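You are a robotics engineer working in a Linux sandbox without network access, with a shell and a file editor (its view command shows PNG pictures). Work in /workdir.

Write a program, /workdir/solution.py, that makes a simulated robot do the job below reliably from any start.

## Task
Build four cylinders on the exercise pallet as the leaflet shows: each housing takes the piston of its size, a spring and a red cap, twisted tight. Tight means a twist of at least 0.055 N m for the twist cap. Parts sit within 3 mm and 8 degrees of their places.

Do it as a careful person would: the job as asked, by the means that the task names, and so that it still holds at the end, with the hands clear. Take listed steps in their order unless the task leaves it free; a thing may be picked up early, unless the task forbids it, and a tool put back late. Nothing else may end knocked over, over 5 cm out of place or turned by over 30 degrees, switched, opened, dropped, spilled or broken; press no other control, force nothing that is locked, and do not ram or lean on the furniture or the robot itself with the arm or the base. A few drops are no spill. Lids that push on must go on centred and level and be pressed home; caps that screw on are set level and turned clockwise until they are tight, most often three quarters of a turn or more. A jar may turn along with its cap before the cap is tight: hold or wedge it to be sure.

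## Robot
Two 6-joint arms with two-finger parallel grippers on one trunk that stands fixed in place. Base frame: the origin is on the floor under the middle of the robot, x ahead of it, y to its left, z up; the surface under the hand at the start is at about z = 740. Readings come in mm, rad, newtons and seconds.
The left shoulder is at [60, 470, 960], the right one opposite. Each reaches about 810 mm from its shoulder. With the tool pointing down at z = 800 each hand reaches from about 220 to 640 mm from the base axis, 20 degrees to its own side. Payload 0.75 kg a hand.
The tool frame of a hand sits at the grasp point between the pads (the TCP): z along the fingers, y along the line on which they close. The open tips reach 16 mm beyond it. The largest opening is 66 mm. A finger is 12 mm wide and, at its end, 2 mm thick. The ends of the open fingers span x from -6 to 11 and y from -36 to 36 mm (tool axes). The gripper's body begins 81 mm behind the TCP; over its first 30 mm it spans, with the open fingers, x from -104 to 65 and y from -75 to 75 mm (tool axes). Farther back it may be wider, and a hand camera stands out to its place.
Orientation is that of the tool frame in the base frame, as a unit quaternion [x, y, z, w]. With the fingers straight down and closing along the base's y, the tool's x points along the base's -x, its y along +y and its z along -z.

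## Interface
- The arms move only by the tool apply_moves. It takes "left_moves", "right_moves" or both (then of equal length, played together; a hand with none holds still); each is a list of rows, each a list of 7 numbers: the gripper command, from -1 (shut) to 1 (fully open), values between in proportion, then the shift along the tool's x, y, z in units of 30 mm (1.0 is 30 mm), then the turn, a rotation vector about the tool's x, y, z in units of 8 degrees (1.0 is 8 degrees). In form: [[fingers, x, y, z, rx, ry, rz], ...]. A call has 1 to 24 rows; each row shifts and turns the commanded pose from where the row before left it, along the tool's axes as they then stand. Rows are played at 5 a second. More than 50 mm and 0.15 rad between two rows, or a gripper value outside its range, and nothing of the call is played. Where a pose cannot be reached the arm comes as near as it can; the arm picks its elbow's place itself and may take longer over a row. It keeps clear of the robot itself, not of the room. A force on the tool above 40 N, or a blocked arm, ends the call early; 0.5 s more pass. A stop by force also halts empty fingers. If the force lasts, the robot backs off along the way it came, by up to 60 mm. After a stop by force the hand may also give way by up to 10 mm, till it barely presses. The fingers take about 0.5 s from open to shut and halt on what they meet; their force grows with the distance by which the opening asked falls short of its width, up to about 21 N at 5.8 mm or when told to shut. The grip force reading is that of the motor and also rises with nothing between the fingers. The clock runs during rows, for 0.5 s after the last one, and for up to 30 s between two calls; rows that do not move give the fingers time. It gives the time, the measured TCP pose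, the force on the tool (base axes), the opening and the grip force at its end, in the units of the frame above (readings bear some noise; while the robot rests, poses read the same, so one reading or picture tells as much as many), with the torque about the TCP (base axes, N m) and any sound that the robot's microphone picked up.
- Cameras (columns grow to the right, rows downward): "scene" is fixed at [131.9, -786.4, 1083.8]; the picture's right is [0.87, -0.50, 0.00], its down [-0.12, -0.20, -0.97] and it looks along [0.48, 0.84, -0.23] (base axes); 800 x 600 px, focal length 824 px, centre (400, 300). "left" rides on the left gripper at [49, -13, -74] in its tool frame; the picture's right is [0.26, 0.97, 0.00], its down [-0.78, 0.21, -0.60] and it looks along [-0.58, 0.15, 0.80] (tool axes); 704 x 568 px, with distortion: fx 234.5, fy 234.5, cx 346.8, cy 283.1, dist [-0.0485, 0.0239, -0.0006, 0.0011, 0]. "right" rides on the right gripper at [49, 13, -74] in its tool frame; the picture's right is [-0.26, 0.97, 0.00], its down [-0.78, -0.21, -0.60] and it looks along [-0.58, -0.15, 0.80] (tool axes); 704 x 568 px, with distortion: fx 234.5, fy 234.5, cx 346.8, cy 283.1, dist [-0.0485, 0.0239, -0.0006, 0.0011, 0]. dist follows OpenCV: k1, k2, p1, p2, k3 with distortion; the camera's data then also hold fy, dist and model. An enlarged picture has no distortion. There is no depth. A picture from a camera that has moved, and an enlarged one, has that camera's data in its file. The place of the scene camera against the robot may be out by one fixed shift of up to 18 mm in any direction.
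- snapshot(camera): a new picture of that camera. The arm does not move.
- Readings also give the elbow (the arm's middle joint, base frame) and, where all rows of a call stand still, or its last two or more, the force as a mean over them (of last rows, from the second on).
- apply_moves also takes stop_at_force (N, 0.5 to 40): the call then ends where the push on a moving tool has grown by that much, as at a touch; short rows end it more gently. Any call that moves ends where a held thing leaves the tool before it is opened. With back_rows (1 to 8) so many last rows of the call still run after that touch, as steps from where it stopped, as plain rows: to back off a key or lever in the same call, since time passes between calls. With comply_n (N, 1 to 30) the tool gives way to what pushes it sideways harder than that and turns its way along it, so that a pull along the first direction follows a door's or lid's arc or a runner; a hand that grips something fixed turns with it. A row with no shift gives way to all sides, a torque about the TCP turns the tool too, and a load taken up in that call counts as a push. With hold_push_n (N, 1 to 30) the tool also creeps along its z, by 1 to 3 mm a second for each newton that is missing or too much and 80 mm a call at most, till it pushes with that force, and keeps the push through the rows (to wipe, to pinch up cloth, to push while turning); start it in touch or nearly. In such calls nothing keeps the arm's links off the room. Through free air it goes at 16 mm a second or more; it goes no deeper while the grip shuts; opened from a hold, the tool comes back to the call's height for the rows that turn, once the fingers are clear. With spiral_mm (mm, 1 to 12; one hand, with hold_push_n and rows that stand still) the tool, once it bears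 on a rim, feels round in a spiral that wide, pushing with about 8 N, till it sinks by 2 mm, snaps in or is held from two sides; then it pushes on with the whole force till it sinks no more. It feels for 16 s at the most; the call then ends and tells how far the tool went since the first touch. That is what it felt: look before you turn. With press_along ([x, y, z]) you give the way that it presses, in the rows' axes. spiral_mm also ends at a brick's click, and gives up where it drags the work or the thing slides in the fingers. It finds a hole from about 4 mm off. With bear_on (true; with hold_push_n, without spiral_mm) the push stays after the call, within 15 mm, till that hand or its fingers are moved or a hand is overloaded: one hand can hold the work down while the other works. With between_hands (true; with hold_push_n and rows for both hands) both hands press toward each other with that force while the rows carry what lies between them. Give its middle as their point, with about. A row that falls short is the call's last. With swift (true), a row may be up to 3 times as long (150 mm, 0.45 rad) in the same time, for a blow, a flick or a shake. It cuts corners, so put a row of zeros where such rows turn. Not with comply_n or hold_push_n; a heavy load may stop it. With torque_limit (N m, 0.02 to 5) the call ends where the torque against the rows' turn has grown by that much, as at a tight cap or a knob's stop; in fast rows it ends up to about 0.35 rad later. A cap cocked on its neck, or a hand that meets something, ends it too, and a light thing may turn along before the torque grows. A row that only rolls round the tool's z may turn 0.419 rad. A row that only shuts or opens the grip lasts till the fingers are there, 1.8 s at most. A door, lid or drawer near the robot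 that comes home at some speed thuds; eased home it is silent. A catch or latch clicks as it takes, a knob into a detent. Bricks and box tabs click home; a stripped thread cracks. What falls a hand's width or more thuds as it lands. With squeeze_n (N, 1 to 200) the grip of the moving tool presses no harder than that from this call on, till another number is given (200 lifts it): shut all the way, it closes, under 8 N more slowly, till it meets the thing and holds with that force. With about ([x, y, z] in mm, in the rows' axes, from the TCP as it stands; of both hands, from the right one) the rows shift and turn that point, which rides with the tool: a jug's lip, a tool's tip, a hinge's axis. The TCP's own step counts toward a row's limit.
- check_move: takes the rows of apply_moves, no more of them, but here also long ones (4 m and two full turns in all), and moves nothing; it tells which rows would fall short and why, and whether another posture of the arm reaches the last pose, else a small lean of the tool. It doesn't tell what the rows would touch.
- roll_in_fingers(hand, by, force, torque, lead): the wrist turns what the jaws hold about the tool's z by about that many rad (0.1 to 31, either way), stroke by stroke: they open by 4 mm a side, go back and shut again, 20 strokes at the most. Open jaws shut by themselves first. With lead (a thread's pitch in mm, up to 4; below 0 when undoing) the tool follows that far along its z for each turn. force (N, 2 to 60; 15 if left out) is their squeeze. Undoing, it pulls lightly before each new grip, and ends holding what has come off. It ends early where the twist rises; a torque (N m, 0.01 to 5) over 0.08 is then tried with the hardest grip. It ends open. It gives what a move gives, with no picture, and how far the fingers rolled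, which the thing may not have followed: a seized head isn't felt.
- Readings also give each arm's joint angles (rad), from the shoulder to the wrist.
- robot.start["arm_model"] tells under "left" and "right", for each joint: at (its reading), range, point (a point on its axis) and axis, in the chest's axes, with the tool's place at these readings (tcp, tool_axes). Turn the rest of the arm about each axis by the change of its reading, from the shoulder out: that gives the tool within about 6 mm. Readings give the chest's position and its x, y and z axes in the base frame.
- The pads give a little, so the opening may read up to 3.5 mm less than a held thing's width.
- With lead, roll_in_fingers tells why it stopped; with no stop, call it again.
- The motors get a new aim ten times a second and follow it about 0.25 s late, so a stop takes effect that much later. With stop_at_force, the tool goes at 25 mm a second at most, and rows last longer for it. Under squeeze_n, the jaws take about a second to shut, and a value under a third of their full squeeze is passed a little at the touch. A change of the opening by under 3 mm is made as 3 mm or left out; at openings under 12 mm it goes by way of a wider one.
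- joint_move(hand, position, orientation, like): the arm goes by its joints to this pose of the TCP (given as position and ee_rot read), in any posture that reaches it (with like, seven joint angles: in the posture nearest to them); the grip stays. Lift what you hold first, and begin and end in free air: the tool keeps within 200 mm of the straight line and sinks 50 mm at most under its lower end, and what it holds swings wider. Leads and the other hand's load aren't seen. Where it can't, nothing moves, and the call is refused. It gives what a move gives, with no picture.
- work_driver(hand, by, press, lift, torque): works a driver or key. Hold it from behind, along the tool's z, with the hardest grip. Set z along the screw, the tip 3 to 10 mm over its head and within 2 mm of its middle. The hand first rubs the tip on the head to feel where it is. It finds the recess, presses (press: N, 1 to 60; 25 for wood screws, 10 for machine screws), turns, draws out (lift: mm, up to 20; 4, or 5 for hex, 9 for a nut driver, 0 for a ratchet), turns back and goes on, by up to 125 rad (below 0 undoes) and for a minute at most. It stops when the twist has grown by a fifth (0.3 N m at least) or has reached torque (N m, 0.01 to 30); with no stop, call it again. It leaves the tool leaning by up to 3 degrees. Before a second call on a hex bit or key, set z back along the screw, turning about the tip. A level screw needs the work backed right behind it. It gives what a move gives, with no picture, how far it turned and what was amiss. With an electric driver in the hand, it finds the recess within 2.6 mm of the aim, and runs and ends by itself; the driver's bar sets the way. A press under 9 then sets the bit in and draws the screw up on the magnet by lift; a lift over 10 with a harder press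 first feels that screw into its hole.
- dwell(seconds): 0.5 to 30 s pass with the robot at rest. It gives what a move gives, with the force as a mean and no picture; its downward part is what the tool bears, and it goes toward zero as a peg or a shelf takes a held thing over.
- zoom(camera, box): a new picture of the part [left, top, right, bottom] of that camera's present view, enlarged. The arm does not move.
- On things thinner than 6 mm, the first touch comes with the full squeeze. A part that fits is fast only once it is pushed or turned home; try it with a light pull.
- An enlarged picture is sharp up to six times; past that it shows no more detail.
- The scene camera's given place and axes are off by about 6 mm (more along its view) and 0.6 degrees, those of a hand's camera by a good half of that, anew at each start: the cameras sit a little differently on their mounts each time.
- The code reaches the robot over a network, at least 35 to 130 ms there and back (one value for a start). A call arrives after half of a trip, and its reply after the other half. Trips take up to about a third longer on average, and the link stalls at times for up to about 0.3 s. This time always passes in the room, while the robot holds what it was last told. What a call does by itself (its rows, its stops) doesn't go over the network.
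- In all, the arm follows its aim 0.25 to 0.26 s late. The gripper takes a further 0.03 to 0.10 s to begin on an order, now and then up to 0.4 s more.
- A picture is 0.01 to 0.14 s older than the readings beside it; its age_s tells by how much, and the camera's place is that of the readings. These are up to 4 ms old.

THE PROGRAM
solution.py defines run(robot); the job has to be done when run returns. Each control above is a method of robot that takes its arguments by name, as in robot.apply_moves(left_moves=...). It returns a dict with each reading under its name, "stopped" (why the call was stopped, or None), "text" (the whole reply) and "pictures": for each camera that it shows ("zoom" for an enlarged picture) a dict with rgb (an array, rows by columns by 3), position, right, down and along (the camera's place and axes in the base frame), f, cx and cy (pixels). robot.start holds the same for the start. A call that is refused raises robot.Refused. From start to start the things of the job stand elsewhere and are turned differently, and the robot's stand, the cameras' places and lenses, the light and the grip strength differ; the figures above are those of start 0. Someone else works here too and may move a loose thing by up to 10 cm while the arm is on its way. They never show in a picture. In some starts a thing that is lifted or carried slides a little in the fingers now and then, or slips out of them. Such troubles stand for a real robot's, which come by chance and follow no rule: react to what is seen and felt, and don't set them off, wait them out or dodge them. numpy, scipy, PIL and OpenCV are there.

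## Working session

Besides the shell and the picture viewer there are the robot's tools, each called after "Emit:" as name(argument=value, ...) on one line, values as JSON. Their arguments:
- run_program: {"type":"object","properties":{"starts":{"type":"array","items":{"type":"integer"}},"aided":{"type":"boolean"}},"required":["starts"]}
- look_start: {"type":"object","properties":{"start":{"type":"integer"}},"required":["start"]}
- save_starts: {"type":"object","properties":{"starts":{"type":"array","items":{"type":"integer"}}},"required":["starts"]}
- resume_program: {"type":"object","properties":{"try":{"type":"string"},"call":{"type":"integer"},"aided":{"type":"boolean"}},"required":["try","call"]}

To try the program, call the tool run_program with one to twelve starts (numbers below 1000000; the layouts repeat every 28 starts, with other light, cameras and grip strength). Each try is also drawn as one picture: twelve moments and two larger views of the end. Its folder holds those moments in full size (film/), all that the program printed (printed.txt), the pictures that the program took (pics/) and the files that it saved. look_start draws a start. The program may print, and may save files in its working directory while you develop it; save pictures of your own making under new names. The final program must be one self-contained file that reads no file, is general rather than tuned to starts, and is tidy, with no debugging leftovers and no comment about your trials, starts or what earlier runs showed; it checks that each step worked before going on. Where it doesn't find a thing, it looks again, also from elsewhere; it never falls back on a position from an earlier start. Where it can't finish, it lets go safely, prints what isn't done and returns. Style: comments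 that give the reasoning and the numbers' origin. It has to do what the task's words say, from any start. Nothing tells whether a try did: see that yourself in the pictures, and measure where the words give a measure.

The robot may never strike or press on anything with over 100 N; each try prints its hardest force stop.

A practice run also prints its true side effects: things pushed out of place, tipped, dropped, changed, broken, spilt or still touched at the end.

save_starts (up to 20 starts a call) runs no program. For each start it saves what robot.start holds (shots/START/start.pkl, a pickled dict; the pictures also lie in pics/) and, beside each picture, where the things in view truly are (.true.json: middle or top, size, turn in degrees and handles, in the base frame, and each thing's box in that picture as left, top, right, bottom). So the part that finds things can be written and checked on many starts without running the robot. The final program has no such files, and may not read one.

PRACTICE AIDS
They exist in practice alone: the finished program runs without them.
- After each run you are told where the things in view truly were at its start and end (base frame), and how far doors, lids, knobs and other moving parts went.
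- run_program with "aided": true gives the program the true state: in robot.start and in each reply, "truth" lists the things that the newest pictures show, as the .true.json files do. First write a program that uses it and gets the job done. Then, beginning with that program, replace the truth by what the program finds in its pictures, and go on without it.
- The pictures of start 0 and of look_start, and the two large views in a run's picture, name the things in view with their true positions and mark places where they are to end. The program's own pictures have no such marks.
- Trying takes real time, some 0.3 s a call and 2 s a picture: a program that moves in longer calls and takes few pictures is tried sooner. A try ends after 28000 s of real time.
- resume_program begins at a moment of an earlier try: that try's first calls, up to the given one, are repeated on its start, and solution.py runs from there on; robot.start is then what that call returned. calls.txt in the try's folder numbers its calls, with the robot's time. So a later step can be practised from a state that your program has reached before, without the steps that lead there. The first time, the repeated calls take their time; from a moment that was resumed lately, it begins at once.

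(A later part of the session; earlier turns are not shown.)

```bash
cd /workdir && cat src/b_vision.py src/f_finding.py
```

```text
from a_base import *  # DEV
# ---------------------------------------------------------------- shapes
# A shape tells which of its edges a camera sees: points, tangents, and for
# each the direction in which the picture gets brighter (zero if unknown).


def ring(r, z, bright=0, centre=(0, 0), step=1.5):
    n = max(12, int(2 * np.pi * r / step))
    a = np.arange(n) * 2 * np.pi / n
    out = np.c_[np.cos(a), np.sin(a), np.zeros(n)]
    return np.c_[r * out + [*centre, z], np.cross(UP, out), bright * out]


def stroke(a, b, bright=(0, 0, 0), step=1.5):
    a, b = np.asarray(a, float), np.asarray(b, float)
    n = max(2, int(norm(b - a) / step))
    t = (np.arange(n)[:, None] + 0.5) / n
    return np.c_[a + t * (b - a), np.tile([*unit(b - a), *bright], (n, 1))]


class Turned:
    """A part of revolution, z up from its foot. Blocks are (r0, r1, z0, z1),
    rims (r, z, +1 if brighter outside), walls (r, z0, z1). A small rim gets as
    many points as a large one, since it tells as much."""
    freedom = 5

    def __init__(self, colour, blocks, rims, walls, step):
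        self.colour, self.walls, self.step = colour, walls, step
        self.rims = np.concatenate([ring(*r, step=min(step, r[0] / 7)) for r in rims])
        self.radius = max(b[1] for b in blocks)
        self.height = max(b[3] for b in blocks)
        solid = np.zeros((300, 240), np.uint8)  # 0.1 mm cells, z from -2
        for r0, r1, z0, z1 in blocks:
            solid[round(z0 * 10) + 20:round(z1 * 10) + 21, round(r0 * 10):round(r1 * 10) + 1] = 1
        self.solid = cv2.erode(solid, np.ones((5, 5), np.uint8))

    def hides(self, P, eye):
        d = unit(eye - P)
        mid = (([0, 0, self.height / 2] - P) * d).sum(1)
        reach = np.hypot(self.radius, self.height / 2)
        hidden = norm(P + d * np.maximum(mid, 0)[:, None] - [0, 0, self.height / 2], axis=1) < reach
        t = np.maximum(mid[hidden, None] + np.arange(-reach, reach, 0.7), 0.5)
        X = P[hidden, None] + d[hidden, None] * t[..., None]
        i = np.clip(X[..., 2] * 10 + 20.5, 0, 299).astype(int)
        j = np.minimum(np.hypot(X[..., 0], X[..., 1]) * 10 + 0.5, 239).astype(int)
        hidden[hidden] = self.solid[i, j].any(1)
        return hidden

    def edges(self, eye):
        E = [self.rims]
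        for (r, z0, z1), s in itertools.product(self.walls, (1, -1)):
            a = np.arctan2(eye[1], eye[0]) + s * np.arccos(min(1, r / np.hypot(*eye[:2])))
            E.append(stroke(r * level(a) + z0 * UP, r * level(a) + z1 * UP, step=self.step))
        E = np.concatenate(E)
        return E[~self.hides(E[:, :3], eye)]


class Convex:
    """A convex solid that may stand in the line of sight."""

    def __init__(self, corners):
        self.corners = np.array(corners, float)
        self.faces = np.unique(ConvexHull(self.corners).equations.round(6), axis=0)

    def hides(self, P, eye):
        a = P @ self.faces[:, :3].T + self.faces[:, 3]
        b = self.faces[:, :3] @ eye + self.faces[:, 3]
        t = a / np.where(a == b, 1e-9, a - b)
        enter = np.where(a > 0, t, 0).max(1)
        leave = np.where(b > 0, t, 1).min(1)
        return (enter < leave) & ~((a > 0) & (b > 0)).any(1)


def finger_corners(side, width, length):
    """The hand's frame has the tool's axes and its origin midway between the
    fingertips. A fingertip is 10 x 1.5 mm; the slopes of its four faces were
    measured in the hand cameras' pictures."""
    return [[x, side * (width / 2 + y), -d] for d in (0, length)
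            for x in (-5.05 - 0.343 * d, 5.05 + 0.193 * d)
            for y in (0.14 + 0.093 * d, 1.68 + 0.463 * d)]


class Fingers:
    freedom, colour = 3, None

    def __init__(self, width):
        self.width = width
        self.solids = []
        for s in (1, -1):
            self.solids.append(Convex(finger_corners(s, width, 60)))
            self.solids.append(Convex([[x, s * (width / 2 + y), z] for x, z in
                                       ((-22, -46), (14, -46), (-32, -62), (25, -58), (-32, -100), (25, -100))
                                       for y in (7, 28)]))

    def hides(self, P, eye):
        return np.any([c.hides(P, eye) for c in self.solids], 0)

    def edges(self, eye):
        E = []
        for s in (1, -1):
            C = np.array(finger_corners(s, self.width, 25))
            ray = C - eye
            side = np.cross(ray.mean(0), [0, 1, 0])
            flat = np.c_[ray[:, 1], ray @ unit(side)] / (ray @ unit(ray.mean(0)))[:, None]
            hull = ConvexHull(flat).vertices
            for i, j in zip(hull, np.roll(hull, 1)):
                if min(i, j) < 4:  # corners 4 to 7 are only where the model ends
                    out = unit(np.cross(ray[i], ray[j]))
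                    E.append(stroke(C[i], C[j], out * np.sign(out @ (C[i] - C.mean(0))), 0.8))
        return np.concatenate(E)


class Coil:
    """The spring: black wire, so both of its outlines are dark inside."""
    freedom, colour = 6, None
    radius, height, wire = 7.0, 17.45, 0.45

    def __init__(self):
        turn = np.linspace(0, 5.47, 490)
        z = np.interp(turn, [0, 0.72, 4.75, 5.47], [0.45, 1.03, 16.42, 17.0])  # its ends are wound close
        self.line = np.c_[6.55 * np.cos(2 * np.pi * turn), 6.55 * np.sin(2 * np.pi * turn), z]
        self.along = unit(np.gradient(self.line, axis=0))

    def hides(self, P, eye):
        return np.zeros(len(P), bool)

    def edges(self, eye):
        """Only where the ground shows beside the wire; turns that overlap in the picture have no edge between them."""
        line, along = self.line[::3], self.along[::3]
        out = unit(np.cross(along, line - eye))
        E = np.concatenate([np.c_[line + s * self.wire * out, along, s * out] for s in (1, -1)])
        nearest = (unit(E[:, :3] + 0.2 * E[:, 6:] - eye) @ unit(self.line - eye).T).max(1)
        return E[np.sqrt(2 - 2 * np.minimum(nearest, 1)) * norm(E[:, :3] - eye, axis=1) > self.wire + 0.08]


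# ---------------------------------------------------------------- pictures


def colours(rgb, table, s=1.0):
    """Which pixels have which colour. Each is taken relative to the bare table,
    which cancels the camera's cast; the bounds lie in the gaps between the
    clusters that the things form in log(red/green) and log(blue/green).
    A strictness s below 1 lets in highlights and reflections too."""
    red, green, blue = np.moveaxis(np.log((rgb + 6.0) / (table + 6.0)), -1, 0)
    a, b, light = (red - green) / s, (blue - green) / s, (red + green + blue) / 3
    return {"green": (a < -0.3) & (b < -0.1), "blue": b > 0.38, "red": a > 0.85,
            "yellow": (b < -0.6) & (a > 0.1), "brass": (b < -0.48) & (a > 0.1),
            "silver": (abs(a - 0.19 / s) < 0.12 / s ** 2) & (abs(b - 0.07 / s) < 0.13 / s ** 2) & (light > -0.6 / s),
            "table": (np.hypot(a, b) < 0.14) & (light > -0.9), "light": light}


class View:
    """A picture, with its camera's pose (right, down, along as x, y, z) and the
    colour that this camera gives the table."""

    def __init__(self, picture, camera, table):
        self.rgb, self.camera, self.table = picture["rgb"], camera, table
        self.f = picture["f"]
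        self.centre = np.array([picture["cx"], picture["cy"]]) - 0.5
        if np.any(picture.get("dist", 0)):
            K = np.array([[self.f, 0, self.centre[0]], [0, picture["fy"], self.centre[1]], [0, 0, 1]])
            flat = K.copy()
            flat[1, 1] = self.f
            self.rgb = cv2.undistort(self.rgb, K, np.array(picture["dist"]), None, flat)
        # The square root evens out the grain between dark and bright parts.
        self.root = np.sqrt(self.rgb.astype(np.float32) + 8)
        self.smooth = cv2.GaussianBlur(self.root, (0, 0), 0.8)
        self.covers = []  # (shape, pose) of things that may stand in the way
        self.maps = {}

    @property
    def eye(self):
        return self.camera[:3, 3]

    def pixel(self, P):
        d = (P - self.eye) @ self.camera[:3, :3]
        return self.centre + self.f * d[..., :2] / np.maximum(d[..., 2:], 1.0)

    def ray(self, uv):
        xy = (np.asarray(uv, float) - self.centre) / self.f
        return np.concatenate([xy, np.ones_like(xy[..., :1])], -1) @ self.camera[:3, :3].T

    def depth(self, p):
        return (p - self.eye) @ self.camera[:3, 2]

    def sample(self, image, uv):
        uv = uv.astype(np.float32)
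        return cv2.remap(image, uv[..., 0], uv[..., 1], cv2.INTER_LINEAR, borderMode=cv2.BORDER_REPLICATE)

    def shows(self, P):
        uv = self.pixel(P)
        seen = (uv > 3).all(1) & (uv < np.array(self.rgb.shape[1::-1]) - 4).all(1) & (self.depth(P) > 15)
        for shape, T in self.covers:
            if seen.any():
                back = inv(T)
                seen[seen] = ~shape.hides(apply(back, P[seen]), apply(back, self.eye))
        return seen

    def outline(self, shape, T, every=1):
        """The visible edges: points, pixels, normals and signs of contrast."""
        E = shape.edges(apply(inv(T), self.eye))[::every]
        P = apply(T, E[:, :3])
        seen = self.shows(P)
        E, P = E[seen], P[seen]
        uv = self.pixel(P)
        t = unit(self.pixel(P + 0.05 * E[:, 3:6] @ T[:3, :3].T) - uv)
        n = np.c_[-t[:, 1], t[:, 0]]
        sign = np.sign(((self.pixel(P + 0.05 * E[:, 6:] @ T[:3, :3].T) - uv) * n).sum(1))
        return P, uv, n, sign

    def beside(self, colour):
        """1 within 3 pixels of this colour, else 0: only there can a part's edge be."""
        if colour not in self.maps:
            mask = np.ones(self.rgb.shape[:2], np.uint8)
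            if colour:
                mask &= colours(self.smooth ** 2 - 8, self.table, 0.45)[colour]
            self.maps[colour] = cv2.dilate(cv2.medianBlur(mask, 3), np.ones((7, 7), np.uint8)).astype(np.float32)
        return self.maps[colour]

    def edge_maps(self, scale, pad, colour):
        """How well an edge fits at each pixel of the shrunk picture: 16
        directions of rising brightness, then 8 of any change of colour."""
        if (scale, pad, colour) not in self.maps:
            im = cv2.resize(self.root, None, fx=scale, fy=scale, interpolation=cv2.INTER_AREA)
            im = cv2.GaussianBlur(im, (0, 0), 0.6)
            gx, gy = (cv2.Sobel(im, cv2.CV_32F, *k, scale=0.125) for k in ((1, 0), (0, 1)))
            whole = (gx ** 2 + gy ** 2).mean(2) + 1e-6
            full = 255 * (cv2.resize(self.beside(colour), im.shape[1::-1], interpolation=cv2.INTER_AREA) > 0.3)
            maps = []
            for k in range(24):
                g = gx * np.cos(k * np.pi / 8) + gy * np.sin(k * np.pi / 8)
                g = np.maximum(g.mean(2), 0) ** 2 if k < 16 else (g ** 2).mean(2)
                m = (full * g / (g + 0.04) * (g / whole) ** 3).astype(np.uint8)
                m = cv2.blur(cv2.dilate(m, np.ones((2, 2), np.uint8), anchor=(0, 0)), (2, 2))
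                maps.append(np.pad(m, pad))
            self.maps[scale, pad, colour] = np.array(maps)
        return self.maps[scale, pad, colour]

    def search(self, shape, guesses, reach, grain, keep=6):
        """Slide each guessed pose over the picture by up to reach mm, in steps
        of about grain mm; the best (score, pose) pairs."""
        per_mm = self.f / max(self.depth(guesses[0][:3, 3]), 30)
        scale = min(1.0, round(1 / (grain * per_mm), 2))
        r = int(reach * per_mm * scale) + 1
        windows = sliding_window_view(self.edge_maps(scale, r + 1, shape.colour), (2 * r + 1,) * 2, (1, 2))
        found = []
        for T in guesses:
            P, uv, n, sign = self.outline(shape, T, 2)
            if len(P) < 15:
                continue
            way = np.round(np.arctan2(n[:, 1], n[:, 0]) / (np.pi / 8)).astype(int)
            way = np.where(sign == 0, 16 + way % 8, (way + 8 * (sign < 0)) % 16)
            u, v = np.round((uv + 0.5) * scale + 0.5).astype(int).T
            score = windows[way, v, u].sum(0, dtype=np.uint32)
            dv, du = np.unravel_index(score.argmax(), score.shape)
            mid = P.mean(0)
            now, then = self.ray(self.pixel(mid)), self.ray(self.pixel(mid) + np.array([du - r, dv - r]) / scale)
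            found.append((score.max() / 255 / (len(P) + 10), shifted(T, (then - now) * self.depth(mid))))
        return sorted(found, key=SCORE, reverse=True)[:keep]

    def refine(self, shape, T, spans=(8, 5, 3, 2), freedom=None):
        """Pull the shape's edges onto the picture's, looking ever fewer pixels
        to each side. Gives the share of its edges that were found, and the pose."""
        free = freedom or shape.freedom
        score = 0.0
        for span in spans:
            P, uv, n, sign = self.outline(shape, T)
            if len(P) < 15:
                return 0.0, T
            o = np.arange(-1.5 * span - 1, 1.5 * span + 1.1, 0.5)
            line = uv[:, None] + n[:, None] * o[:, None]
            along = np.c_[n[:, 1], -n[:, 0]][:, None]
            profile = sum(self.sample(self.smooth, line + k * along) for k in (-1.5, 0, 1.5)) / 3
            step = profile[:, 2:] - profile[:, :-2]
            g = np.where(sign[:, None] == 0, np.sqrt((step ** 2).mean(2)), sign[:, None] * step.mean(2))
            before, here, after = g[:, :-2], g[:, 1:-1], g[:, 2:]
            peak = np.maximum(here - 0.04, 0) ** 2 * (here > before) * (here >= after)
            strength = peak / (peak + 0.1 ** 2) * self.sample(self.beside(shape.colour), line[:, 2:-2])
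            place = o[2:-2] + np.clip(0.25 * (before - after) / np.minimum(before - 2 * here + after, -1e-6), -0.25, 0.25)
            J = np.stack([((self.pixel(P + 0.01 * d) - uv) * n).sum(1) * 100 for d in np.eye(3)], 1)
            mid = P.mean(0)
            J = np.c_[J, np.cross(P - mid, J) @ T[:3, :3]][:, :free]
            if free == 5:  # a part of revolution must tip about a point of its axis
                mid = T[:3, 3] + T[:3, 2] * ((mid - T[:3, 3]) @ T[:3, 2])
                J[:, 3:] = (np.cross(P - mid, J[:, :3]) @ T[:3, :3])[:, :2]
            x, rows = np.zeros(free), np.arange(len(P))
            for _ in range(6):
                miss = place - (J @ x)[:, None]
                weight = strength * np.exp(-0.5 * (miss / (0.55 * span)) ** 2)
                best = weight.argmax(1)
                w, miss = weight[rows, best], miss[rows, best]
                x += np.linalg.solve((J.T * w) @ J + np.diag([0.05] * 3 + [10.0] * 3)[:free, :free], (J.T * w) @ miss)
            x = np.r_[x, np.zeros(6 - free)]
            T = shifted(turned(T, rot(T[:3, :3] @ x[3:]), mid), x[:3])
            score = w.sum() / (len(w) + 10)
            self.last = P, uv, n, miss, w  # DEV
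        return score, T

    def find(self, shape, guesses, reach, grain, keep=6, freedom=None):
        """The best (score, pose) near these guesses. A wide pull can lead edges that lie
        close together astray, so the best slides are also tried with a narrow one."""
        slid = [T for _, T in self.search(shape, guesses, reach, grain, keep)]
        rough = sorted((self.refine(shape, T, (10, 7, 4), freedom) for T in slid), key=SCORE, reverse=True)
        fine = [self.refine(shape, T, (4, 3, 2), freedom) for _, T in rough[:3]]
        fine += [self.refine(shape, T, (2, 2, 2), freedom) for T in slid[:3]]
        return max(fine, key=SCORE, default=(0.0, guesses[0]))

    def at_depths(self, guesses, mid, steps):
        """The guesses moved along the line of sight by these many mm."""
        return [shifted(T, d * unit(apply(T, mid) - self.eye)) for T in guesses for d in steps]
from e_room import *  # DEV
# ---------------------------------------------------------------- finding parts


def disc(r):
    a = np.arange(-int(r), int(r) + 1)
    return (np.hypot(*np.meshgrid(a, a)) <= r).astype(np.uint8)


def mean_in(mask, r):
    return cv2.filter2D(mask.astype(np.float32), -1, disc(r) / disc(r).sum())


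class Ground:
    """A picture laid flat at the height of its middle, a cell to the mm."""

    def __init__(self, view, middle, half):
        steps = np.arange(-half, half + 1.0)
        self.points = middle + np.stack(np.meshgrid(steps, steps, [0], indexing="ij"), -1)[:, :, 0]
        self.seen = view.shows(self.points.reshape(-1, 3)).reshape(len(steps), -1)
        blur = 0.3 * view.f / view.depth(middle)
        self.rgb = view.sample(cv2.GaussianBlur(view.rgb, (0, 0), blur), view.pixel(self.points))
        self.seen &= self.rgb.any(-1)  # the corners that undistorting leaves empty
        self.colour = colours(self.rgb, view.table)

    def shows(self, p, r):
        """Whether all within r of p is in the picture."""
        near = norm(self.points - p, axis=-1) < r
        return near.sum() > 3 * r * r and self.seen[near].all()

    def spots(self, kind):
        """Patches of the kind's colour and size as (score, point), the clearest first."""
        colour = self.colour
        if kind is SPRING:  # the ground shows through it: it is only darker than what is round it
            light = colour["light"].astype(np.float32)
            mask = cv2.morphologyEx(light, cv2.MORPH_CLOSE, disc(11)) - light > 0.22
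            mask &= mean_in(colour["blue"] | colour["green"] | colour["brass"] | colour["red"], 3) < 0.1
        else:
            mask = colour[kind.shape.colour]
        mask, r = mask & self.seen, kind.spot
        near, far = 1.3 * r + 6, 1.3 * r + 12
        around = (mean_in(mask, far) * far ** 2 - mean_in(mask, near) * near ** 2) / (far ** 2 - near ** 2)
        score = cv2.GaussianBlur(mean_in(mask, r) - around, (0, 0), 2)
        peaks = (score == cv2.dilate(score, disc(r + 5))) & (score > 0.3) & (mean_in(self.seen, r + 4) > 0.97)
        return sorted(zip(score[peaks], self.points[peaks]), key=SCORE, reverse=True)

    def gaps(self):
        """For each cell, how far it is from the board or anything else on the table."""
        taken = (mean_in(self.seen & ~self.colour["table"], 1.5) > 0.6).astype(np.uint8)
        return cv2.distanceTransform(1 - taken, cv2.DIST_L2, 3).clip(0, 30) - cv2.distanceTransform(taken, cv2.DIST_L2, 3).clip(0, 30)


def tint(view, kind, P):
    """The share of these points, of those that show, that has the part's colour in the picture."""
    P = P[view.shows(P)]
    if len(P) == 0:
        return 0.0
    return colours(view.sample(view.rgb, view.pixel(P)[None]), view.table, 0.7)[kind.shape.colour].mean()


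def sight(view, kind, T, reach, tilts, depth):
    """Fit a part within reach mm of pose T, and depth mm nearer or farther. Rings of
    another part may fit too, but a true fit has the part's colour on 70 % of its body or more."""
    guesses = tipped(T, kind.middle, tilts)
    if kind is SPRING:
        guesses = [G @ pose(about_z(k * np.pi / 3)) for G in guesses for k in range(6)]
    score, T = view.find(kind.shape, view.at_depths(guesses, kind.middle, (-depth, 0, depth)), reach, kind.grain)
    return score * (1 if kind is SPRING else min(1, tint(view, kind, apply(T, kind.body)) / 0.7) ** 2), T


def likeliest(view, kind, fits):
    """The best fit, given that a part's two ends are not equally easy to fit."""
    def worth(fit):
        part = Part(kind, fit[1])
        if kind in ROD_ENDS:  # a piston cannot stand on its rod
            return 0 if part.flipped else fit[0]
        return fit[0] * (kind.odds if part.pose[:3, 2] @ (view.eye - part.middle) < 0 else 1)

    return max(fits, key=worth)


def identify(view, kind, p, tilts):
    """Fit a part at a spot, at any of these tilts. The first fit may have got only
    the widest part of its outline right, so tilts round that one are tried too."""
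    first = likeliest(view, kind, [sight(view, kind, pose(p=p - kind.middle), 10, [tilt], 7) for tilt in tilts])
    if kind is SPRING or first[0] < 0.25:
        return first
    return likeliest(view, kind, [first, sight(view, kind, first[1], 5, ((0, 1), (6, 6), (12, 12), (18, 18)), 3)])


def stands_out(view, part):
    """Whether the part's colour ends with it. The holder and the leaflet are large patches of silver."""
    if part.kind is SPRING:
        return True
    reach = norm(part.kind.skin - part.kind.middle, axis=1).max() + 2
    facing = pose(swing(UP, view.eye - part.middle), part.middle)
    return tint(view, part.kind, apply(facing, ring(reach, 0)[:, :3])) < 0.45


def coiled_round(view, T):
    """Whether a spring stands round the rod of the piston at pose T. Beside a bare rod the colour
    changes smoothly, and this measure of its kinks is about 0.1; a wire makes it 0.2 to 0.7."""
    level_with_top = T[:3, 3] + 20.5 * UP
    toward = np.arctan2(*(view.eye - level_with_top)[1::-1])
    across = np.arange(4.7, 7.7, 0.15)[:, None] * level(toward + np.pi / 2)
    P = np.array([level_with_top + d * level(toward) + side * across for d in np.arange(-2.5, 2.6, 0.5) for side in (1, -1)])
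    lines = view.sample(view.smooth, view.pixel(P)) / np.sqrt(view.table + 8)
    return np.median(norm(lines[:, 8:] + lines[:, :-8] - 2 * lines[:, 4:-4], axis=-1).max(1)) > 0.15


def end_bare(view, kind, T):
    """Whether the end of the piston's rod shows all round: a spring that stood too high would cross it."""
    return tint(view, kind, apply(T, ring(2.9, 24.4, step=0.3)[:, :3])) > 0.93


def settled(part, eye, trust):
    """What stands on a flat surface is quite upright, and what lies on the table rests on it: a few
    degrees are the fit's error, and so is a distance from the eye that is more than trust mm out."""
    axis, height = part.pose[:3, 2], part.lowest - TABLE
    if abs(axis[2]) > np.cos(5 * DEG):
        part.pose = turned(part.pose, swing(axis, UP * np.sign(axis[2])), part.middle)
    elif height < 4:
        ray = eye - part.middle
        part.pose = shifted(part.pose, ray / ray[2] * (np.clip(height, -trust, trust) - height))
    return part
```

```bash
cd /workdir && cat src/d_arm.py src/e_room.py
```

```text
from c_parts import *  # DEV
# ---------------------------------------------------------------- the arms
# Lengths as robot.start["arm_model"] gives them. All six joints are counted
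# here alike for both arms: three about z, three about y.

SHOULDER = {"left": np.array([60.0, 470, 960]), "right": np.array([60.0, -470, 960])}
UPPER, FORE, WRIST = np.array([59.55, 0, 300]), 300.0, 199.7
TIP = pose(p=(2.5, 0, 16))  # the hand's frame in the tool's
# The joints' ends, and the ranges for planning: these leave room for corrections,
# and keep the elbow and the wrist from getting straight.
ENDS = np.array([[-3.05, -1.81, 0.22, -3.05, 0.02, -3.05], [3.05, 1.22, 3.1, 3.05, 2.19, 3.05]])
RANGES = np.array([[-2.7, -1.7, 0.48, -2.7, 0.25, -2.7], [2.7, 1.2, 2.95, 2.7, 2.1, 2.7]])
# A joint moves only once its aim leads it by its band of friction (rad), and
# bears a load by leading further (N m per rad). Both are from the readings.
BAND = np.array([2.0, 17, 10.5, 3.5, 3.5, 3.5]) / 1000
STIFFNESS = np.array([67.0, 235, 270, 15, 122, 10])


def about_y(a):
    return np.array([[np.cos(a), 0, np.sin(a)], [0, 1, 0], [-np.sin(a), 0, np.cos(a)]])


def about_z(a):
    return np.array([[np.cos(a), -np.sin(a), 0], [np.sin(a), np.cos(a), 0], [0, 0, 1]])


def forward(side, q):
    A = about_z(q[0]) @ about_y(q[1])
    B = A @ about_y(q[2])
    R = B @ about_z(q[3]) @ about_y(q[4]) @ about_z(q[5])
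    return pose(R, SHOULDER[side] + A @ UPPER + B[:, 2] * FORE + R[:, 2] * WRIST)


def inverse(side, T):
    """The joints for a pose of the tool; out of reach, the elbow is straight."""
    w = T[:3, 3] - T[:3, 2] * WRIST - SHOULDER[side]
    upper, kink = norm(UPPER), np.arctan2(UPPER[0], UPPER[2])
    bend = np.arccos(np.clip((w @ w - upper ** 2 - FORE ** 2) / (2 * upper * FORE), -1, 1))
    az = np.arctan2(w[1], w[0])
    lift = np.arctan2(np.hypot(*w[:2]), w[2]) - np.arctan2(FORE * np.sin(bend), upper + FORE * np.cos(bend))
    M = (about_z(az) @ about_y(lift + bend)).T @ T[:3, :3]
    return np.array([az, lift - kink, bend + kink, np.arctan2(M[1, 2], M[0, 2]),
                     np.arccos(np.clip(M[2, 2], -1, 1)), np.arctan2(M[2, 1], -M[2, 0])])


def within(q, bounds):
    return (q > bounds[0]).all() and (q < bounds[1]).all()


def leaning(az, lean, roll=0.0):
    """Axes of a hand that points down, leaning toward az, its camera below."""
    return about_z(az) @ about_y(np.pi - lean) @ about_z(roll)


def camera_of(picture):
    axes = np.c_[picture["right"], picture["down"], picture["along"]]
    return pose(Rotation.from_matrix(axes).as_matrix(), picture["position"])


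class Mishap(Exception):
    """Something went wrong that another try may mend."""


class Arm:
    def __init__(self, robot, side):
        self.robot, self.side = robot, side
        self.errors = np.zeros(12)  # joint offsets, turn of the camera, shift of the shoulder
        self.read(robot.start)
        self.lens = {k: v for k, v in robot.start["pictures"][side].items() if k != "rgb"}
        self.size = np.array(robot.start["pictures"][side]["rgb"].shape[1::-1], float)
        self.given_mount = inv(self.hand) @ camera_of(self.lens)
        self.aim, self.opening = forward(side, self.q), 66.0
        self.sag = np.array([0, -0.012, 0, 0, -0.002, 0])  # the middle of each band, learnt as it goes
        self.way = np.zeros(6)  # the way each joint last moved
        self.adrift = False
        self.home = pose(leaning(0, 0), [330, 0.7 * SHOULDER[side][1], 900])
        self.table = np.full(3, 128.0)  # the table's colour in its camera
        self.held = None  # the part in the fingers, its pose in the hand's frame
        self.span = 0.0  # its width between them

    def read(self, reply):
        """The joints are worked out from the tool's pose, which reads finer than they do."""
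        R = Rotation.from_quat(reply[self.side + "_ee_rot"]).as_matrix()
        self.q = inverse(self.side, pose(R, reply[self.side + "_position"]))
        self.width = reply[self.side + "_width"]
        self.reply = reply

    def hand_at(self, q, errors=None):
        e = self.errors if errors is None else errors
        return shifted(forward(self.side, q + e[:6]), e[9:]) @ TIP

    def mount(self, errors=None):
        return pose(rot((self.errors if errors is None else errors)[6:9])) @ self.given_mount

    @property
    def hand(self):
        return self.hand_at(self.q)

    @property
    def load(self):
        """The held part, in the base frame."""
        return Part(self.held.kind, self.hand @ self.held.pose)

    def joints(self, H):
        return inverse(self.side, shifted(H @ inv(TIP), -self.errors[9:])) - self.errors[:6]

    def reaches(self, H):
        return within(self.joints(H), RANGES)

    def bearing(self, p):
        """The azimuth of a point, seen from the shoulder."""
        return np.arctan2(p[1] - SHOULDER[self.side][1], p[0] - SHOULDER[self.side][0])

    def slant(self, p, outward=0.6):
        """A way down to p, per mm of height, on which waist, shoulder and elbow
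        all keep moving, so that none rests somewhere within its band."""
        return outward * (level(self.bearing(p)) + level(self.bearing(p) + np.pi / 2) / 3) - UP

    def play(self, aims, **options):
        """Send the tool's commanded pose through these poses, a row to each."""
        poses, rows = [self.aim], []
        for T in aims:
            d, a = apart(poses[-1], T)
            n = int(max(d / 48, a / 0.14)) + 1  # a row's limits are 50 mm and 0.15 rad
            poses += [between(poses[-1], T, (k + 1) / n) for k in range(n)]
        for A, B in zip(poses, poses[1:]):
            if not within(inverse(self.side, B), ENDS):
                raise Mishap("a joint would come to its end")
            step = inv(A) @ B
            rows.append([float(x) for x in (self.opening / 33 - 1, *step[:3, 3] / 30, *rotvec(step[:3, :3]) / (8 * DEG))])
        for k in range(0, len(rows), 24):
            self.read(self.robot.apply_moves(**{self.side + "_moves": rows[k:k + 24]}, **options))
            self.aim = poses[min(k + 24, len(rows))]
            if self.reply["stopped"]:
                self.halted()
            if "out of reach" in self.reply["text"]:
                self.fall_short()

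    def aim_for(self, q):
        return forward(self.side, np.clip(q, ENDS[0] + 0.01, ENDS[1] - 0.01))

    def halted(self):
        """After a stop the commanded pose is the measured one."""
        self.aim, self.way = self.aim_for(self.q), np.zeros(6)
        raise Mishap(self.reply["stopped"])

    def fall_short(self):
        """The robot has then changed its commanded pose, which can only be guessed until anchor sets it."""
        self.aim, self.way, self.adrift = self.aim_for(self.q + self.sag), np.zeros(6), True
        raise Mishap("the arm fell short")

    def anchor(self):
        """Set the commanded pose outright. The hand must be in free air."""
        quaternion = Rotation.from_matrix(self.aim[:3, :3]).as_quat()
        self.read(self.robot.joint_move(hand=self.side, position=self.aim[:3, 3].tolist(), orientation=quaternion.tolist(),
                                        like=self.reply[self.side + "_joint angles"]))
        self.adrift = False
        if self.reply["stopped"]:
            self.halted()

    def follow(self, path, first=()):
        """Lead the joints along a path of readings, after playing the aims first."""
        aims, last = [*first], self.q
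        for q in path:
            moving = abs(q - last) > 0.0009
            self.way = np.where(moving, np.sign(q - last), self.way)
            last = np.where(moving, q, last)
            aims.append(self.aim_for(q + self.sag + self.way * BAND))
        self.play(aims + aims[-1:])
        d, a = apart(self.hand, self.hand_at(path[-1]))
        if d > 15 or a > 0.05: note("LAG", self.side, d, a)  # DEV
        if (d > 35 or a > 0.1) and not self.adrift:  # friction makes half of that at the most
            self.fall_short()
        self.sag += 0.15 * np.clip(path[-1] - self.q, -0.02, 0.02)

    def arc(self, q, lift=0.0):
        """Joints on the way to q, easing in and out at 5 rows a second. The
        shoulder rises by lift (rad) first, and comes down last."""
        d, a = apart(self.hand, self.hand_at(q))
        n = int(max(d / 30, a / 0.09, abs(q - self.q).max() / 0.12) + 25 * lift) + 2
        t = np.linspace(0, 1, n + 1)[1:, None]
        along = (1 - np.cos(np.pi * t)) / 2
        if lift:
            along = (1 - np.cos(np.pi * np.clip(1.25 * t - 0.125, 0, 1))) / 2
        return list(self.q + (q - self.q) * along - lift * np.sin(np.pi * t) * np.eye(6)[1])

    def line(self, A, B, step):
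        """Joints on the straight way from A to B, step mm apart."""
        d, a = apart(A, B)
        n = int(max(d / step, a / 0.06)) + 1
        return [self.joints(between(A, B, (k + 1) / n)) for k in range(n)]

    def glide(self, H, step=6.0):
        self.follow(self.line(self.hand, H, step))

    def rise(self, height):
        """Go up, the shoulder first. Its band is the widest: till its aim
        has crossed that, the other joints would only drag the hand sideways."""
        now = inverse(self.side, self.aim)
        self.follow(self.line(shifted(self.hand, 12 * UP), shifted(self.hand, height * UP), 5),
                    [self.aim_for(now - [0, a, 0, 0, 0, 0]) for a in (0.015, 0.03, 0.042, 0.054)])

    @property
    def lag(self):
        """How far the hand is above its command. Each mm that it grows at a touch is about 0.7 N."""
        return self.hand[2, 3] - self.aim[2, 3]

    def shift(self, d, step=3.0):
        """Shift the command alone: the wrist's aims then pick up no noise."""
        n = int(norm(d) / step) + 1
        self.play([shifted(self.aim, np.multiply(d, (k + 1) / n)) for k in range(n)])

    def home_in(self, H, way, bounds, point=(0, 0, 0)):
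        """Bring a point of the hand down the way to where H has it. A small correcting step would leave
        some joints stuck and jerk others, so after a miss it backs off and comes
        down again with its command corrected. True once it is within bounds (outward, sideways, up)."""
        def missing():
            return apply(self.hand, point) - apply(H, point)

        if missing()[2] > 10:
            self.glide(shifted(H, -10 * way))
        for _ in range(7):
            # A good part of each miss is chance, so it is corrected by two thirds.
            end = shifted(self.aim, -missing() * (1 if missing()[2] > 6 else 0.67))
            aims = [shifted(end, -way * h) for h in (14, 10, 6.5, 3.5, 1.2, 0)]
            if missing()[2] > 6:
                aims = aims[2:]
            else:  # each joint's aim has to cross its band before the joint turns back
                now = inverse(self.side, self.aim)
                back = inverse(self.side, aims[0]) - now
                slack = np.clip(4 * back, -2 * BAND, 2 * BAND) - [0, 0.004, 0, 0, 0, 0]
                aims = [forward(self.side, now + slack + back * t) for t in (0.3, 0.7, 1)] + aims
            self.play(aims)
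            miss = missing() @ about_z(self.bearing(H[:3, 3]))
            note("    home", miss)  # DEV
            if (abs(miss) < bounds).all():
                return True
        return False

    def bearing_down(self, H, force, onward=None):
        """The aim at which the hand stands at H and presses straight down with
        this force, its joints on the point of moving toward the pose onward."""
        q = self.joints(H)
        lever = np.array([H[2, 3] - self.hand_at(q + 1e-4 * e)[2, 3] for e in np.eye(6)]) * 10  # in m
        way = 0 if onward is None else np.clip((self.joints(onward) - q) / 0.002, -1, 1)
        return forward(self.side, q + self.sag + way * np.minimum(BAND, 0.008) + force * lever / STIFFNESS)

    def twist(self, p):
        """The torque on the tool about the upright through p, in N m; it includes the joints' friction."""
        lever = ((self.hand @ inv(TIP))[:3, 3] - p) / 1000
        return (self.reply[self.side + "_ft_torque"] + np.cross(lever, self.reply[self.side + "_force"]))[2]

    def fingers(self, opening, squeeze=200):
        self.opening = min(opening, 66.0)
        self.play([self.aim] * 3, squeeze_n=squeeze)

    def look(self, point=None, half=None):
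        """A picture; given a point, enlarged to half mm on each side of it."""
        if point is None:
            picture = self.robot.snapshot(camera=self.side)["pictures"][self.side]
        else:
            L = self.lens
            d = apply(inv(self.hand @ self.mount()), point)
            across = unit(np.cross([0, 1, 0], d))
            rim = [d + s * half * v for v in (across, unit(np.cross(d, across))) for s in (1, -1)]
            K = np.array([[L["f"], 0, L["cx"]], [0, L["fy"], L["cy"]], [0, 0, 1]])
            uv = cv2.projectPoints(np.array(rim), np.zeros(3), np.zeros(3), K, np.array(L["dist"]))[0][:, 0]
            box = self.size * np.clip((np.ptp(uv, axis=0) / self.size).max(), 1 / 6, 0.99)  # sharp up to six times
            corner = np.clip((uv.min(0) + uv.max(0) - box) / 2, 0, self.size - box - 0.01)
            picture = self.robot.zoom(camera=self.side, box=[float(x) for x in (*corner, *corner + box)])["pictures"]["zoom"]
        view = View(picture, self.hand @ self.mount(), self.table)
        view.covers = [(Fingers(self.width), self.hand)]
        return view
from d_arm import *  # DEV
# ---------------------------------------------------------------- keeping clear

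# The pallet in its holder, as three boxes: half length, half width and top.
HOLDER = ((105, 82, 753), (100, 75, 775), (84, 58, PLATE))
WALL = 595.0  # the table ends at a wall 600 mm to the left of the pallet's middle
BODY = 155.0  # check_move finds the hand clear of the robot's body when all of it is ahead of this x


@cache
def hand_points(width):
    """Points on the hand's skin. Past the fingers, the sizes are those given
    for the gripper's body and seen in the scene camera's pictures, with 3 mm to spare."""
    P = []
    for side, d in itertools.product((1, -1), (0, 3, 6, 10, 15, 21, 28, 36, 46, 60)):
        C = np.array(finger_corners(side, width, d)[4:])
        P += [*C, *(C[:2] + C[2:]) / 2]
    for xs, half, zs in (((33, 65), 31, (-73, -104)),  # the camera
                         ((-33, 28), 78, (-94, -127)),  # the rails
                         ((-109, -70), 28, (-119, -165)),  # the bracket across from the camera
                         ((-35, 35), 35, (-170, -250))):  # the wrist
        P += itertools.product(xs, np.linspace(-half, half, 7), zs)
    return np.array(P, float)


class Room:
    """What the hands must keep clear of."""

    def __init__(self):
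        self.pallet = None
        self.loose = []
        self.built = {pocket: [] for pocket in POCKETS}
        self.tried = []  # the hand's poses in the grasps made for the present step

    @property
    def parts(self):
        return sum(self.built.values(), self.loose)

    def floor(self, pocket):
        return apply(self.pallet, [*POCKETS[pocket], -POCKET])

    def build_in(self, pocket, kind):
        self.built[pocket].append(Part(kind, pose(p=self.floor(pocket) + UP * kind.seat)))

    def tried_on(self, part):
        return [H for H in self.tried if norm(H[:3, 3] - part.middle) < 25]

    def fixtures(self, P):
        """The distance of each point from the holder, the leaflet, the wall and the robot's body."""
        Q = apply(inv(self.pallet), P)
        gaps = [outside((abs(Q[:, :2]) - [length, width]).max(1), P[:, 2] - top) for length, width, top in HOLDER]
        # The leaflet stands 190 mm or more behind the pallet's middle and leans back by 30 degrees.
        front = (190 - Q[:, 0]) * np.cos(30 * DEG) + (P[:, 2] - TABLE) * np.sin(30 * DEG)
        return np.min(gaps + [outside(abs(Q[:, 1]) - 200, front), WALL - Q[:, 1], P[:, 0] - BODY], 0)

    def clearance(self, P, spare=()):
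        """The least distance of these points from all but the spared parts."""
        gaps = [P[:, 2].min() - TABLE, self.fixtures(P).min()]
        gaps += [part.distance(P) for part in self.parts
                 if part not in spare and norm(P - part.middle, axis=1).min() < 50]
        return min(gaps)

    def covers(self, spare=()):
        """The parts that may hide others in a picture."""
        return [(part.kind.shape, part.pose) for part in self.parts if part not in spare]
```

```bash
cd /workdir && cat src/h_planning.py src/g_calibration.py
```

```text
from g_calibration import *  # DEV
# ---------------------------------------------------------------- planning
# The fingers always close across a part's axis. What counts then is the pitch,
# the angle between the hand and that axis: it is the hand's lean once the part
# is upright, and the far pockets are within reach only with a good lean.

PRESS = 22.0  # N on a cap while it is turned; with the joints' friction it stays short of the stop at 40
SPREAD = 28  # the fingers' opening on a cap's top, which leaves each 4 mm to its edge
STAGES = ((-175, 0), (-175, -65), (-175, 65), (-230, 0))  # bare table that both arms reach, from the pallet


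@dataclass
class Grasp:
    cost: float
    arm: Arm
    hand: np.ndarray
    way: np.ndarray  # the way in, per mm of height
    span: float
    opening: float


def gripping(kind, turn, pitch, past):
    """The hand's pose in the part's frame."""
    R = leaning(turn, pitch)
    return pose(R, UP * kind.grip + R @ [-kind.aside * np.sin(pitch), 0, past])


def carrying(X, foot, az, tilt, toward):
    """The pose of a hand that leans toward az and puts the foot of a part
    held as X there, the part's top tipped toward another azimuth."""
    R = swing(X[:3, 2], UP)
    R = rot(tilt * level(toward + np.pi / 2)) @ about_z(az + np.pi / 2 - np.arctan2(R[1, 1], R[0, 1])) @ R
    return pose(R, foot - R @ X[:3, 3])


def strain(arm, H):
    """A cost for a pose: the forearm's roll is the softest joint, near a straight wrist
    or elbow small steps take large turns, the shoulder ends soon, and a hand turned round comes in backward."""
    q = arm.joints(H)
    return 1.2 * abs(q[3]) + np.maximum([0.45 - q[4], 0.9 - q[2], q[1] - 1.16, abs(q[5]) - 0.8], 0) @ [7, 4, 80, 0.8]


def reaches_along(arm, H, way):
    return all(arm.reaches(shifted(H, -way * back)) for back in (-3, 40))


def way_in(room, arm, kind, X, pocket):
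    """The best (cost, azimuth of the hand) for setting in a part held as X; None if there is none."""
    floor, options = room.floor(pocket), []
    for turn in np.arange(-70, 71, 10) * DEG:
        az = arm.bearing(floor) + turn
        H = carrying(X, floor + UP * kind.safe, az, kind.dip, arm.bearing(floor))
        lean = angle(H[:3, 2], -UP) / DEG  # past 50 degrees the camera is too low to see into the housing
        if lean < 50 and reaches_along(arm, H, arm.slant(floor)):
            options.append((2 * abs(turn) + strain(arm, H) + 0.4 * max(0, lean - 40), az, H))
    for cost, az, H in sorted(options, key=SCORE):
        if room.clearance(apply(H, hand_points(kind.width + 14)), room.built[pocket]) > 3:
            return cost, az
    return None


def frames(part):
    """The part's frame with its y level; for a spring, with either end as its top."""
    axis = part.pose[:3, 2]
    for z in (axis, -axis) if part.kind is SPRING else (axis,):
        y = unit(np.cross(UP, z)) if abs(z[2]) < 0.9999 else np.array([0, 1.0, 0])
        yield pose(np.c_[np.cross(y, z), y, z], part.middle - z * part.kind.middle[2])


def proper_grips(room, arm, part, pocket):
    """The hand's poses that take the part as it is set in, as (cost of the way onward, pose, width)."""
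    kind = part.kind
    past = -3 if kind in ROD_ENDS and part.lowest > PLATE - 10 else kind.past  # a piston wedged in its bore shows only its end
    # Straight in if it can be, and with some degrees to spare; else by way of
    # the table, where a part can be stood up, or at the least turned round.
    direct = {pitch: way_in(room, arm, kind, inv(gripping(kind, 0, pitch * DEG, past)), pocket) for pitch in range(5, 60, 5)}
    onward = {pitch: 22 for pitch in range(-110, 111, 10)}
    onward |= {pitch: 12 + 0.2 * max(0, abs(pitch - 25) - 30) for pitch in range(-30, 71, 5)}
    onward |= {pitch: route[0] + (12, 1, 0)[sum(bool(direct.get(pitch + d)) for d in (-5, 5))]
               for pitch, route in direct.items() if route}
    for F, turn, pitch in itertools.product(frames(part), range(0, 360, 15), onward):
        H = F @ gripping(kind, turn * DEG, pitch * DEG, past)
        lean = angle(H[:3, 2], -UP)
        if lean < 53 * DEG and abs(H[2, 1]) < 0.52:  # else the camera or a fingertip would touch the table
            if part.lies:  # a leaning fingertip then reaches low enough with its corner
                H = F @ gripping(kind, turn * DEG, pitch * DEG, kind.past * (1 - np.sin(lean) - abs(H[2, 1])))
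            yield onward[pitch], H, kind.width


def makeshift_grips(part):
    """The same for grips that only serve to fetch a lying part from where the hand can hardly turn: end to
    end, or on a piston's disc. The fingers close on a level line, their lower corners 2.2 mm over the table.
    If they close askew, the part turns or is held by its corners."""
    heading = np.arctan2(part.pose[1, 2], part.pose[0, 2])
    leans = np.outer([1, -1], [10, 20, 30, 35, 40, 43, 45, 47, 49]).ravel() * DEG
    for (height, span, turn), side, askew, lean in itertools.product(
            part.kind.makeshifts if part.lies else (), (0, 180), range(-42, 43, 7), leans):
        az = heading + (turn + side + askew) * DEG
        p = apply(part.pose, UP * height) + 4 * np.sin(lean) * level(az)
        p[2] = max(part.lowest + 2.2 + 5.05 * abs(np.sin(lean)), 0 if turn else p[2] - 3)
        yield 26 + 0.008 * askew ** 2, pose(leaning(az, lean), p), span


def overturning_grips(part):
    """The same for a part that stands on its head. The hand leans as far as it can, so that it
    can turn the part by a right angle. The fingertips' lower corners are just past the part's axis."""
    for az, lean in itertools.product(range(0, 360, 15), (-48, -45, -42, 42, 45, 48) if part.flipped else ()):
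        R, ahead = leaning(az * DEG, lean * DEG), np.sign(lean)
        corner = np.array([*part.middle[:2], part.lowest + 2.2]) + 0.5 * ahead * level(az * DEG)
        yield 26 + (48 - abs(lean)) / 2, pose(R, corner - 5.05 * ahead * R[:, 0]), part.kind.width


def approach(room, arm, part, H, span):
    """The best way in and opening for the hand's pose H, as a Grasp; None if it would hit something."""
    p, best = H[:3, 3], None
    ways = arm.slant(p), arm.slant(p, 0.3), H[:3, 2] / -H[2, 2], -UP
    for (i, way), (j, spare) in itertools.product(enumerate(ways), enumerate((16, 11, 7))):
        cost = 0.4 * i + 0.6 * j
        if (best and cost >= best.cost) or not reaches_along(arm, H, way):
            continue
        P = apply(H, hand_points(span + spare))
        P = np.concatenate([P - way * back for back in (0, 4, 8, 13, 19, 27, 38)])
        hard, soft = room.clearance(P, [part]), part.headroom(P)
        own = part.distance(P)
        # The edge of the board or a hose only nudges a finger aside.
        cost += 2.5 * max(0, 4 - hard) + 1.5 * max(0, 3 - soft) + 1.5 * max(0, 3.5 - own)
        if hard > 1 and soft > -4 and own > 1 and (not best or cost < best.cost):
            best = Grasp(cost, arm, H, way, span, span + spare)
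    return best


def plan(room, arms, part, pocket):
    """The best grasp on a part that is meant for this pocket; None if there is none."""
    options, best = [], None
    for arm in arms:
        for cost, H, span in (*proper_grips(room, arm, part, pocket), *makeshift_grips(part), *overturning_grips(part)):
            if arm.reaches(H):
                again = sum(apart(H, failed)[1] < 25 * DEG for failed in room.tried_on(part))
                cost += strain(arm, H) + 8 * abs(H[2, 1]) + 2 * abs(angle(H[:3, 2], -UP) - 22 * DEG) + 5 * again
                options.append((cost, arm, H, span))
    for cost, arm, H, span in sorted(options, key=SCORE):
        if best and cost >= best.cost:
            break
        grasp = approach(room, arm, part, H, span)
        if grasp and (not best or grasp.cost + cost < best.cost):
            best = grasp
            best.cost += cost
    return best


def way_down(room, arms, arm, pocket):
    """The hand's pose that sets the held part down on the table for a better
    grasp: on its foot, or so nearly that it rights itself, or else lying."""
    kind, X = arm.held.kind, arm.held.pose
    stages = [apply(room.pallet, [x, y, TABLE - PLATE]) for x, y in STAGES]
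    space = [min([70] + [norm(part.middle - p) for part in room.loose]) for p in stages]
    stages = [p for p, free in zip(stages, space) if free == max(space)]
    lying = sorted(itertools.product(range(-16, 33, 8), range(-36, 37, 12)), key=norm)
    standing = [(tilt, 0) for tilt in range(0, kind.rights + 1, 6)]
    for tilt, spin in standing + [(kind.tilts[-1][0] + more, spin) for more, spin in lying]:
        stands = tilt <= kind.rights
        R = about_y(tilt * DEG) @ about_z(spin * DEG - np.arctan2(X[2, 1], X[2, 0]))  # tipped so as to bring the hand upright
        options = []
        for stage in stages if stands else stages[:1]:
            parts = [Part(kind, pose(about_z(az * DEG) @ R, stage)) for az in range(0, 360, 20)]
            poses = [shifted(part.pose, UP * (TABLE - part.lowest)) @ inv(X) for part in parts]
            poses = sorted((H for H in poses if reaches_along(arm, H, -UP)
                            and room.clearance(apply(H, hand_points(arm.span + 14))) > 1.2), key=lambda H: strain(arm, H))
            for H in poses[:1] if stands else poses:  # a standing part is the same from all sides
                grasp = plan(room, arms, Part(kind, pose(p=stage) if stands else H @ X), pocket)
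                options.append((strain(arm, H) + (grasp.cost if grasp else 99), H))
        if options:
            return min(options, key=SCORE)[1]
    return None


def lookout(room, arms, pocket):
    """An arm and its pose for a slanting look into a pocket's housing, between the fingers. The first arm is preferred."""
    top, options = room.floor(pocket) + 25 * UP, []
    for arm, lean in itertools.product(arms, range(15, 45, 5)):
        R = leaning(arm.bearing(top), lean * DEG)
        H = pose(R, top - 50 * R[:, 2])
        if arm.reaches(H):
            options.append((lean + 8 * strain(arm, H) + 7 * arms.index(arm), arm, H))
    return min(options, key=SCORE)[1:]


def strokes(room, arms, pocket):
    """The arm, and its poses 4 degrees apart, for turning this pocket's cap by 52 degrees
    clockwise. The first arm is preferred. A leaning fingertip bears with its lower corner."""
    top, options = apply(room.built[pocket][-1].pose, UP * CAP.shape.height), []
    for arm, lean, turn in itertools.product(arms, range(15, 50, 5), range(-30, 31, 10)):
        axes = [leaning(arm.bearing(top) + (turn + a) * DEG, lean * DEG) for a in range(26, -27, -4)]
        poses = [pose(R, top - R @ [5.05, 0, 0]) for R in axes]
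        if all(reaches_along(arm, H, arm.slant(top)) and within(inverse(arm.side, arm.bearing_down(H, PRESS)), RANGES)
               and room.clearance(apply(H, hand_points(SPREAD)), room.built[pocket]) > 3 for H in (poses[0], poses[-1])):
            cost = max(strain(arm, H) for H in poses) + abs(turn * DEG) + abs(lean - 25) * DEG + 1.5 * arms.index(arm)
            options.append((cost, arm, poses))
    if not options:
        raise Unfinished("neither hand can twist a cap")
    return min(options, key=SCORE)[1:]
from f_finding import *  # DEV
# ---------------------------------------------------------------- calibration
# The readings are degrees away from the truth. The errors behave like fixed
# offsets of the joints, so a few looks at the pallet find them for this start.


class Unfinished(Exception):
    """The job cannot go on."""


def viewpoint(arm, p):
    """A pose from which the camera looks down on p from 240 mm, clear of the fingers."""
    for lean in range(10, 50, 5):
        R = leaning(arm.bearing(p), lean * DEG)
        H = pose(R, p - R @ (arm.mount()[:3, 3] + 240 * about_y(-7 * DEG)[:, 2]))
        if arm.reaches(H) and apply(H, hand_points(66))[:, 0].min() > BODY:
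            return H
    return None


def sweep(arm, H):
    arm.follow(arm.arc(arm.joints(H)))


def see_own_fingers(arm):
    """Find where the camera sits against the fingertips."""
    offsets = []
    for opening in (20, 40, 30, 50):
        arm.fingers(opening)
        view = arm.look(arm.hand[:3, 3], 52)
        view.covers = []
        guesses = view.at_depths([arm.hand], np.zeros(3), np.arange(-12, 13, 2))
        score, T = view.find(Fingers(arm.width), guesses, 15, 0.4)
        note("fingers", arm.side, score, (inv(arm.hand) @ T)[:3, 3])  # DEV
        if score > 0.5:
            offsets.append((inv(arm.hand) @ T)[:3, 3])
        if len(offsets) == 2:
            arm.given_mount = shifted(arm.given_mount, -np.mean(offsets, 0))
            return arm.fingers(66)
    raise Unfinished(f"the {arm.side} camera does not show its fingers")


def see_table(arm):
    """Take the colour of the bare table under the hand."""
    ground = Ground(arm.look(), np.array([*arm.hand[:2, 3], TABLE]), 60)
    arm.table = np.median(ground.rgb[ground.seen], 0)


def seek_pallet(view, places):
    """Fit the pallet near one of these places, allowing for an arm that is not yet calibrated."""
    def fit(p, reach):
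        guesses = [G for turn in range(-9, 10, 3) for G in tipped(pose(about_z(turn * DEG), p), np.zeros(3), ((0, 1), (4, 4)))]
        score, T = view.find(PALLET, view.at_depths(guesses, np.zeros(3), (-14, -7, 0, 7, 14)), reach, 1.5, keep=8)
        # Two pockets alone would also fit one row further on, so most of the plate must show.
        return score * min(1, view.shows(apply(T, PALLET.top[:, :3])).mean() / 0.8), T

    score, T = max((fit(p, 45) for p in places), key=SCORE)
    # Away from where a search began the perspective is another, so it begins anew where it ended.
    again = fit(view.eye + (T[:3, 3] - view.eye) * (PLATE - view.eye[2]) / (T[2, 3] - view.eye[2]), 15)
    return max((score, T), again, key=SCORE)


def find_pallet(arm):
    """Look down on the table in front of the trunk, from the middle outward.
    Gives the picture that shows the pallet, and its pose."""
    for x, y in itertools.product((520, 420, 620), (40, 150, -70)):
        H = viewpoint(arm, np.array([x, y, TABLE + 25]))
        if H is not None:
            sweep(arm, H)
            view = arm.look([x, y, PLATE], 150)
            score, T = seek_pallet(view, [np.array([x, y + dy, PLATE]) for dy in (0, 50, -50)])
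            note("pallet", score, T[:3, 3], rotvec(T[:3, :3]) / DEG)  # DEV
            if score > 0.55:
                return view, T
    raise Unfinished(f"the {arm.side} camera did not find the pallet")


def adjust(arms, sightings, pallet):
    """Choose both arms' errors and the pallet's place so that all sightings
    (arm, joints, pallet in the camera's frame) agree. Gives the pallet's pose."""
    spread = np.r_[[3 * DEG] * 3, [6 * DEG] * 3, [DEG] * 3, [3.0] * 3]  # of the errors, weighed against 1 mm

    def pallet_at(x):
        return pose(about_z(x[26]), [x[24], x[25], PLATE])

    def misses(x):
        out = [x[:12] / spread, x[12:24] / spread]
        for arm, q, seen in sightings:
            errors = x[12 * arms.index(arm):][:12]
            H = arm.hand_at(q, errors)
            off = pallet_at(x) @ inv(H @ arm.mount(errors) @ seen)
            out += [apply(off, H[:3, 3]) - H[:3, 3], 2.5 * rotvec(off[:3, :3]) / DEG]
        return np.concatenate(out)

    start = np.r_[arms[0].errors, arms[1].errors, pallet[:2, 3], np.arctan2(pallet[1, 0], pallet[0, 0])]
    fit = least_squares(misses, start, loss="soft_l1", x_scale="jac")
    arms[0].errors, arms[1].errors = fit.x[:12], fit.x[12:24]
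    adjust.rms = np.sqrt(np.mean(fit.fun[24:] ** 2))  # DEV
    return pallet_at(fit.x)


def calibrate(arms):
    """Gives the pallet's pose. The first arm ends at home, the second over the pallet."""
    for arm in arms:
        sweep(arm, arm.home)
        see_table(arm)
        see_own_fingers(arm)
    sightings = []
    for arm in arms:
        view, T = find_pallet(arm)
        sightings.append((arm, arm.q, inv(view.camera) @ T))
        pallet, count = adjust(arms, sightings, T), 0
        # Turn, lean and roll in degrees, and height: each works other joints.
        for turn, lean, roll, height in ((0, 25, 35, 70), (0, 25, -35, 70), (-30, 42, 0, 60), (30, 42, 0, 60),
                                         (0, 30, 0, 60), (15, 35, 15, 80), (-15, 35, -15, 80)):
            R = leaning(arm.bearing(pallet[:3, 3]) + turn * DEG, lean * DEG, roll * DEG)
            H = pose(R, pallet[:3, 3] - R @ [15, 0, height / np.cos(lean * DEG)])
            if count < 4 and arm.reaches(H):
                sweep(arm, H)
                view = arm.look(pallet[:3, 3], 100)
                score, T = view.find(PALLET, [pallet], 15, 1.0)
                if score < 0.65:
                    score, T = seek_pallet(view, [pallet[:3, 3]])
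                note("pallet", arm.side, score, T[:3, 3], rotvec(T[:3, :3]) / DEG)  # DEV
                if score > 0.55:
                    sightings.append((arm, arm.q, inv(view.camera) @ T))
                    pallet, count = adjust(arms, sightings, pallet), count + 1
        if count < 3:
            raise Unfinished(f"the {arm.side} camera did not make out the pallet")
        if arm is arms[0]:
            sweep(arm, arm.home)
    note("calibrated", adjust.rms, pallet[:3, 3], np.arctan2(pallet[1, 0], pallet[0, 0]) / DEG, [a.errors[:9] / DEG for a in arms])  # DEV
    return pallet
```

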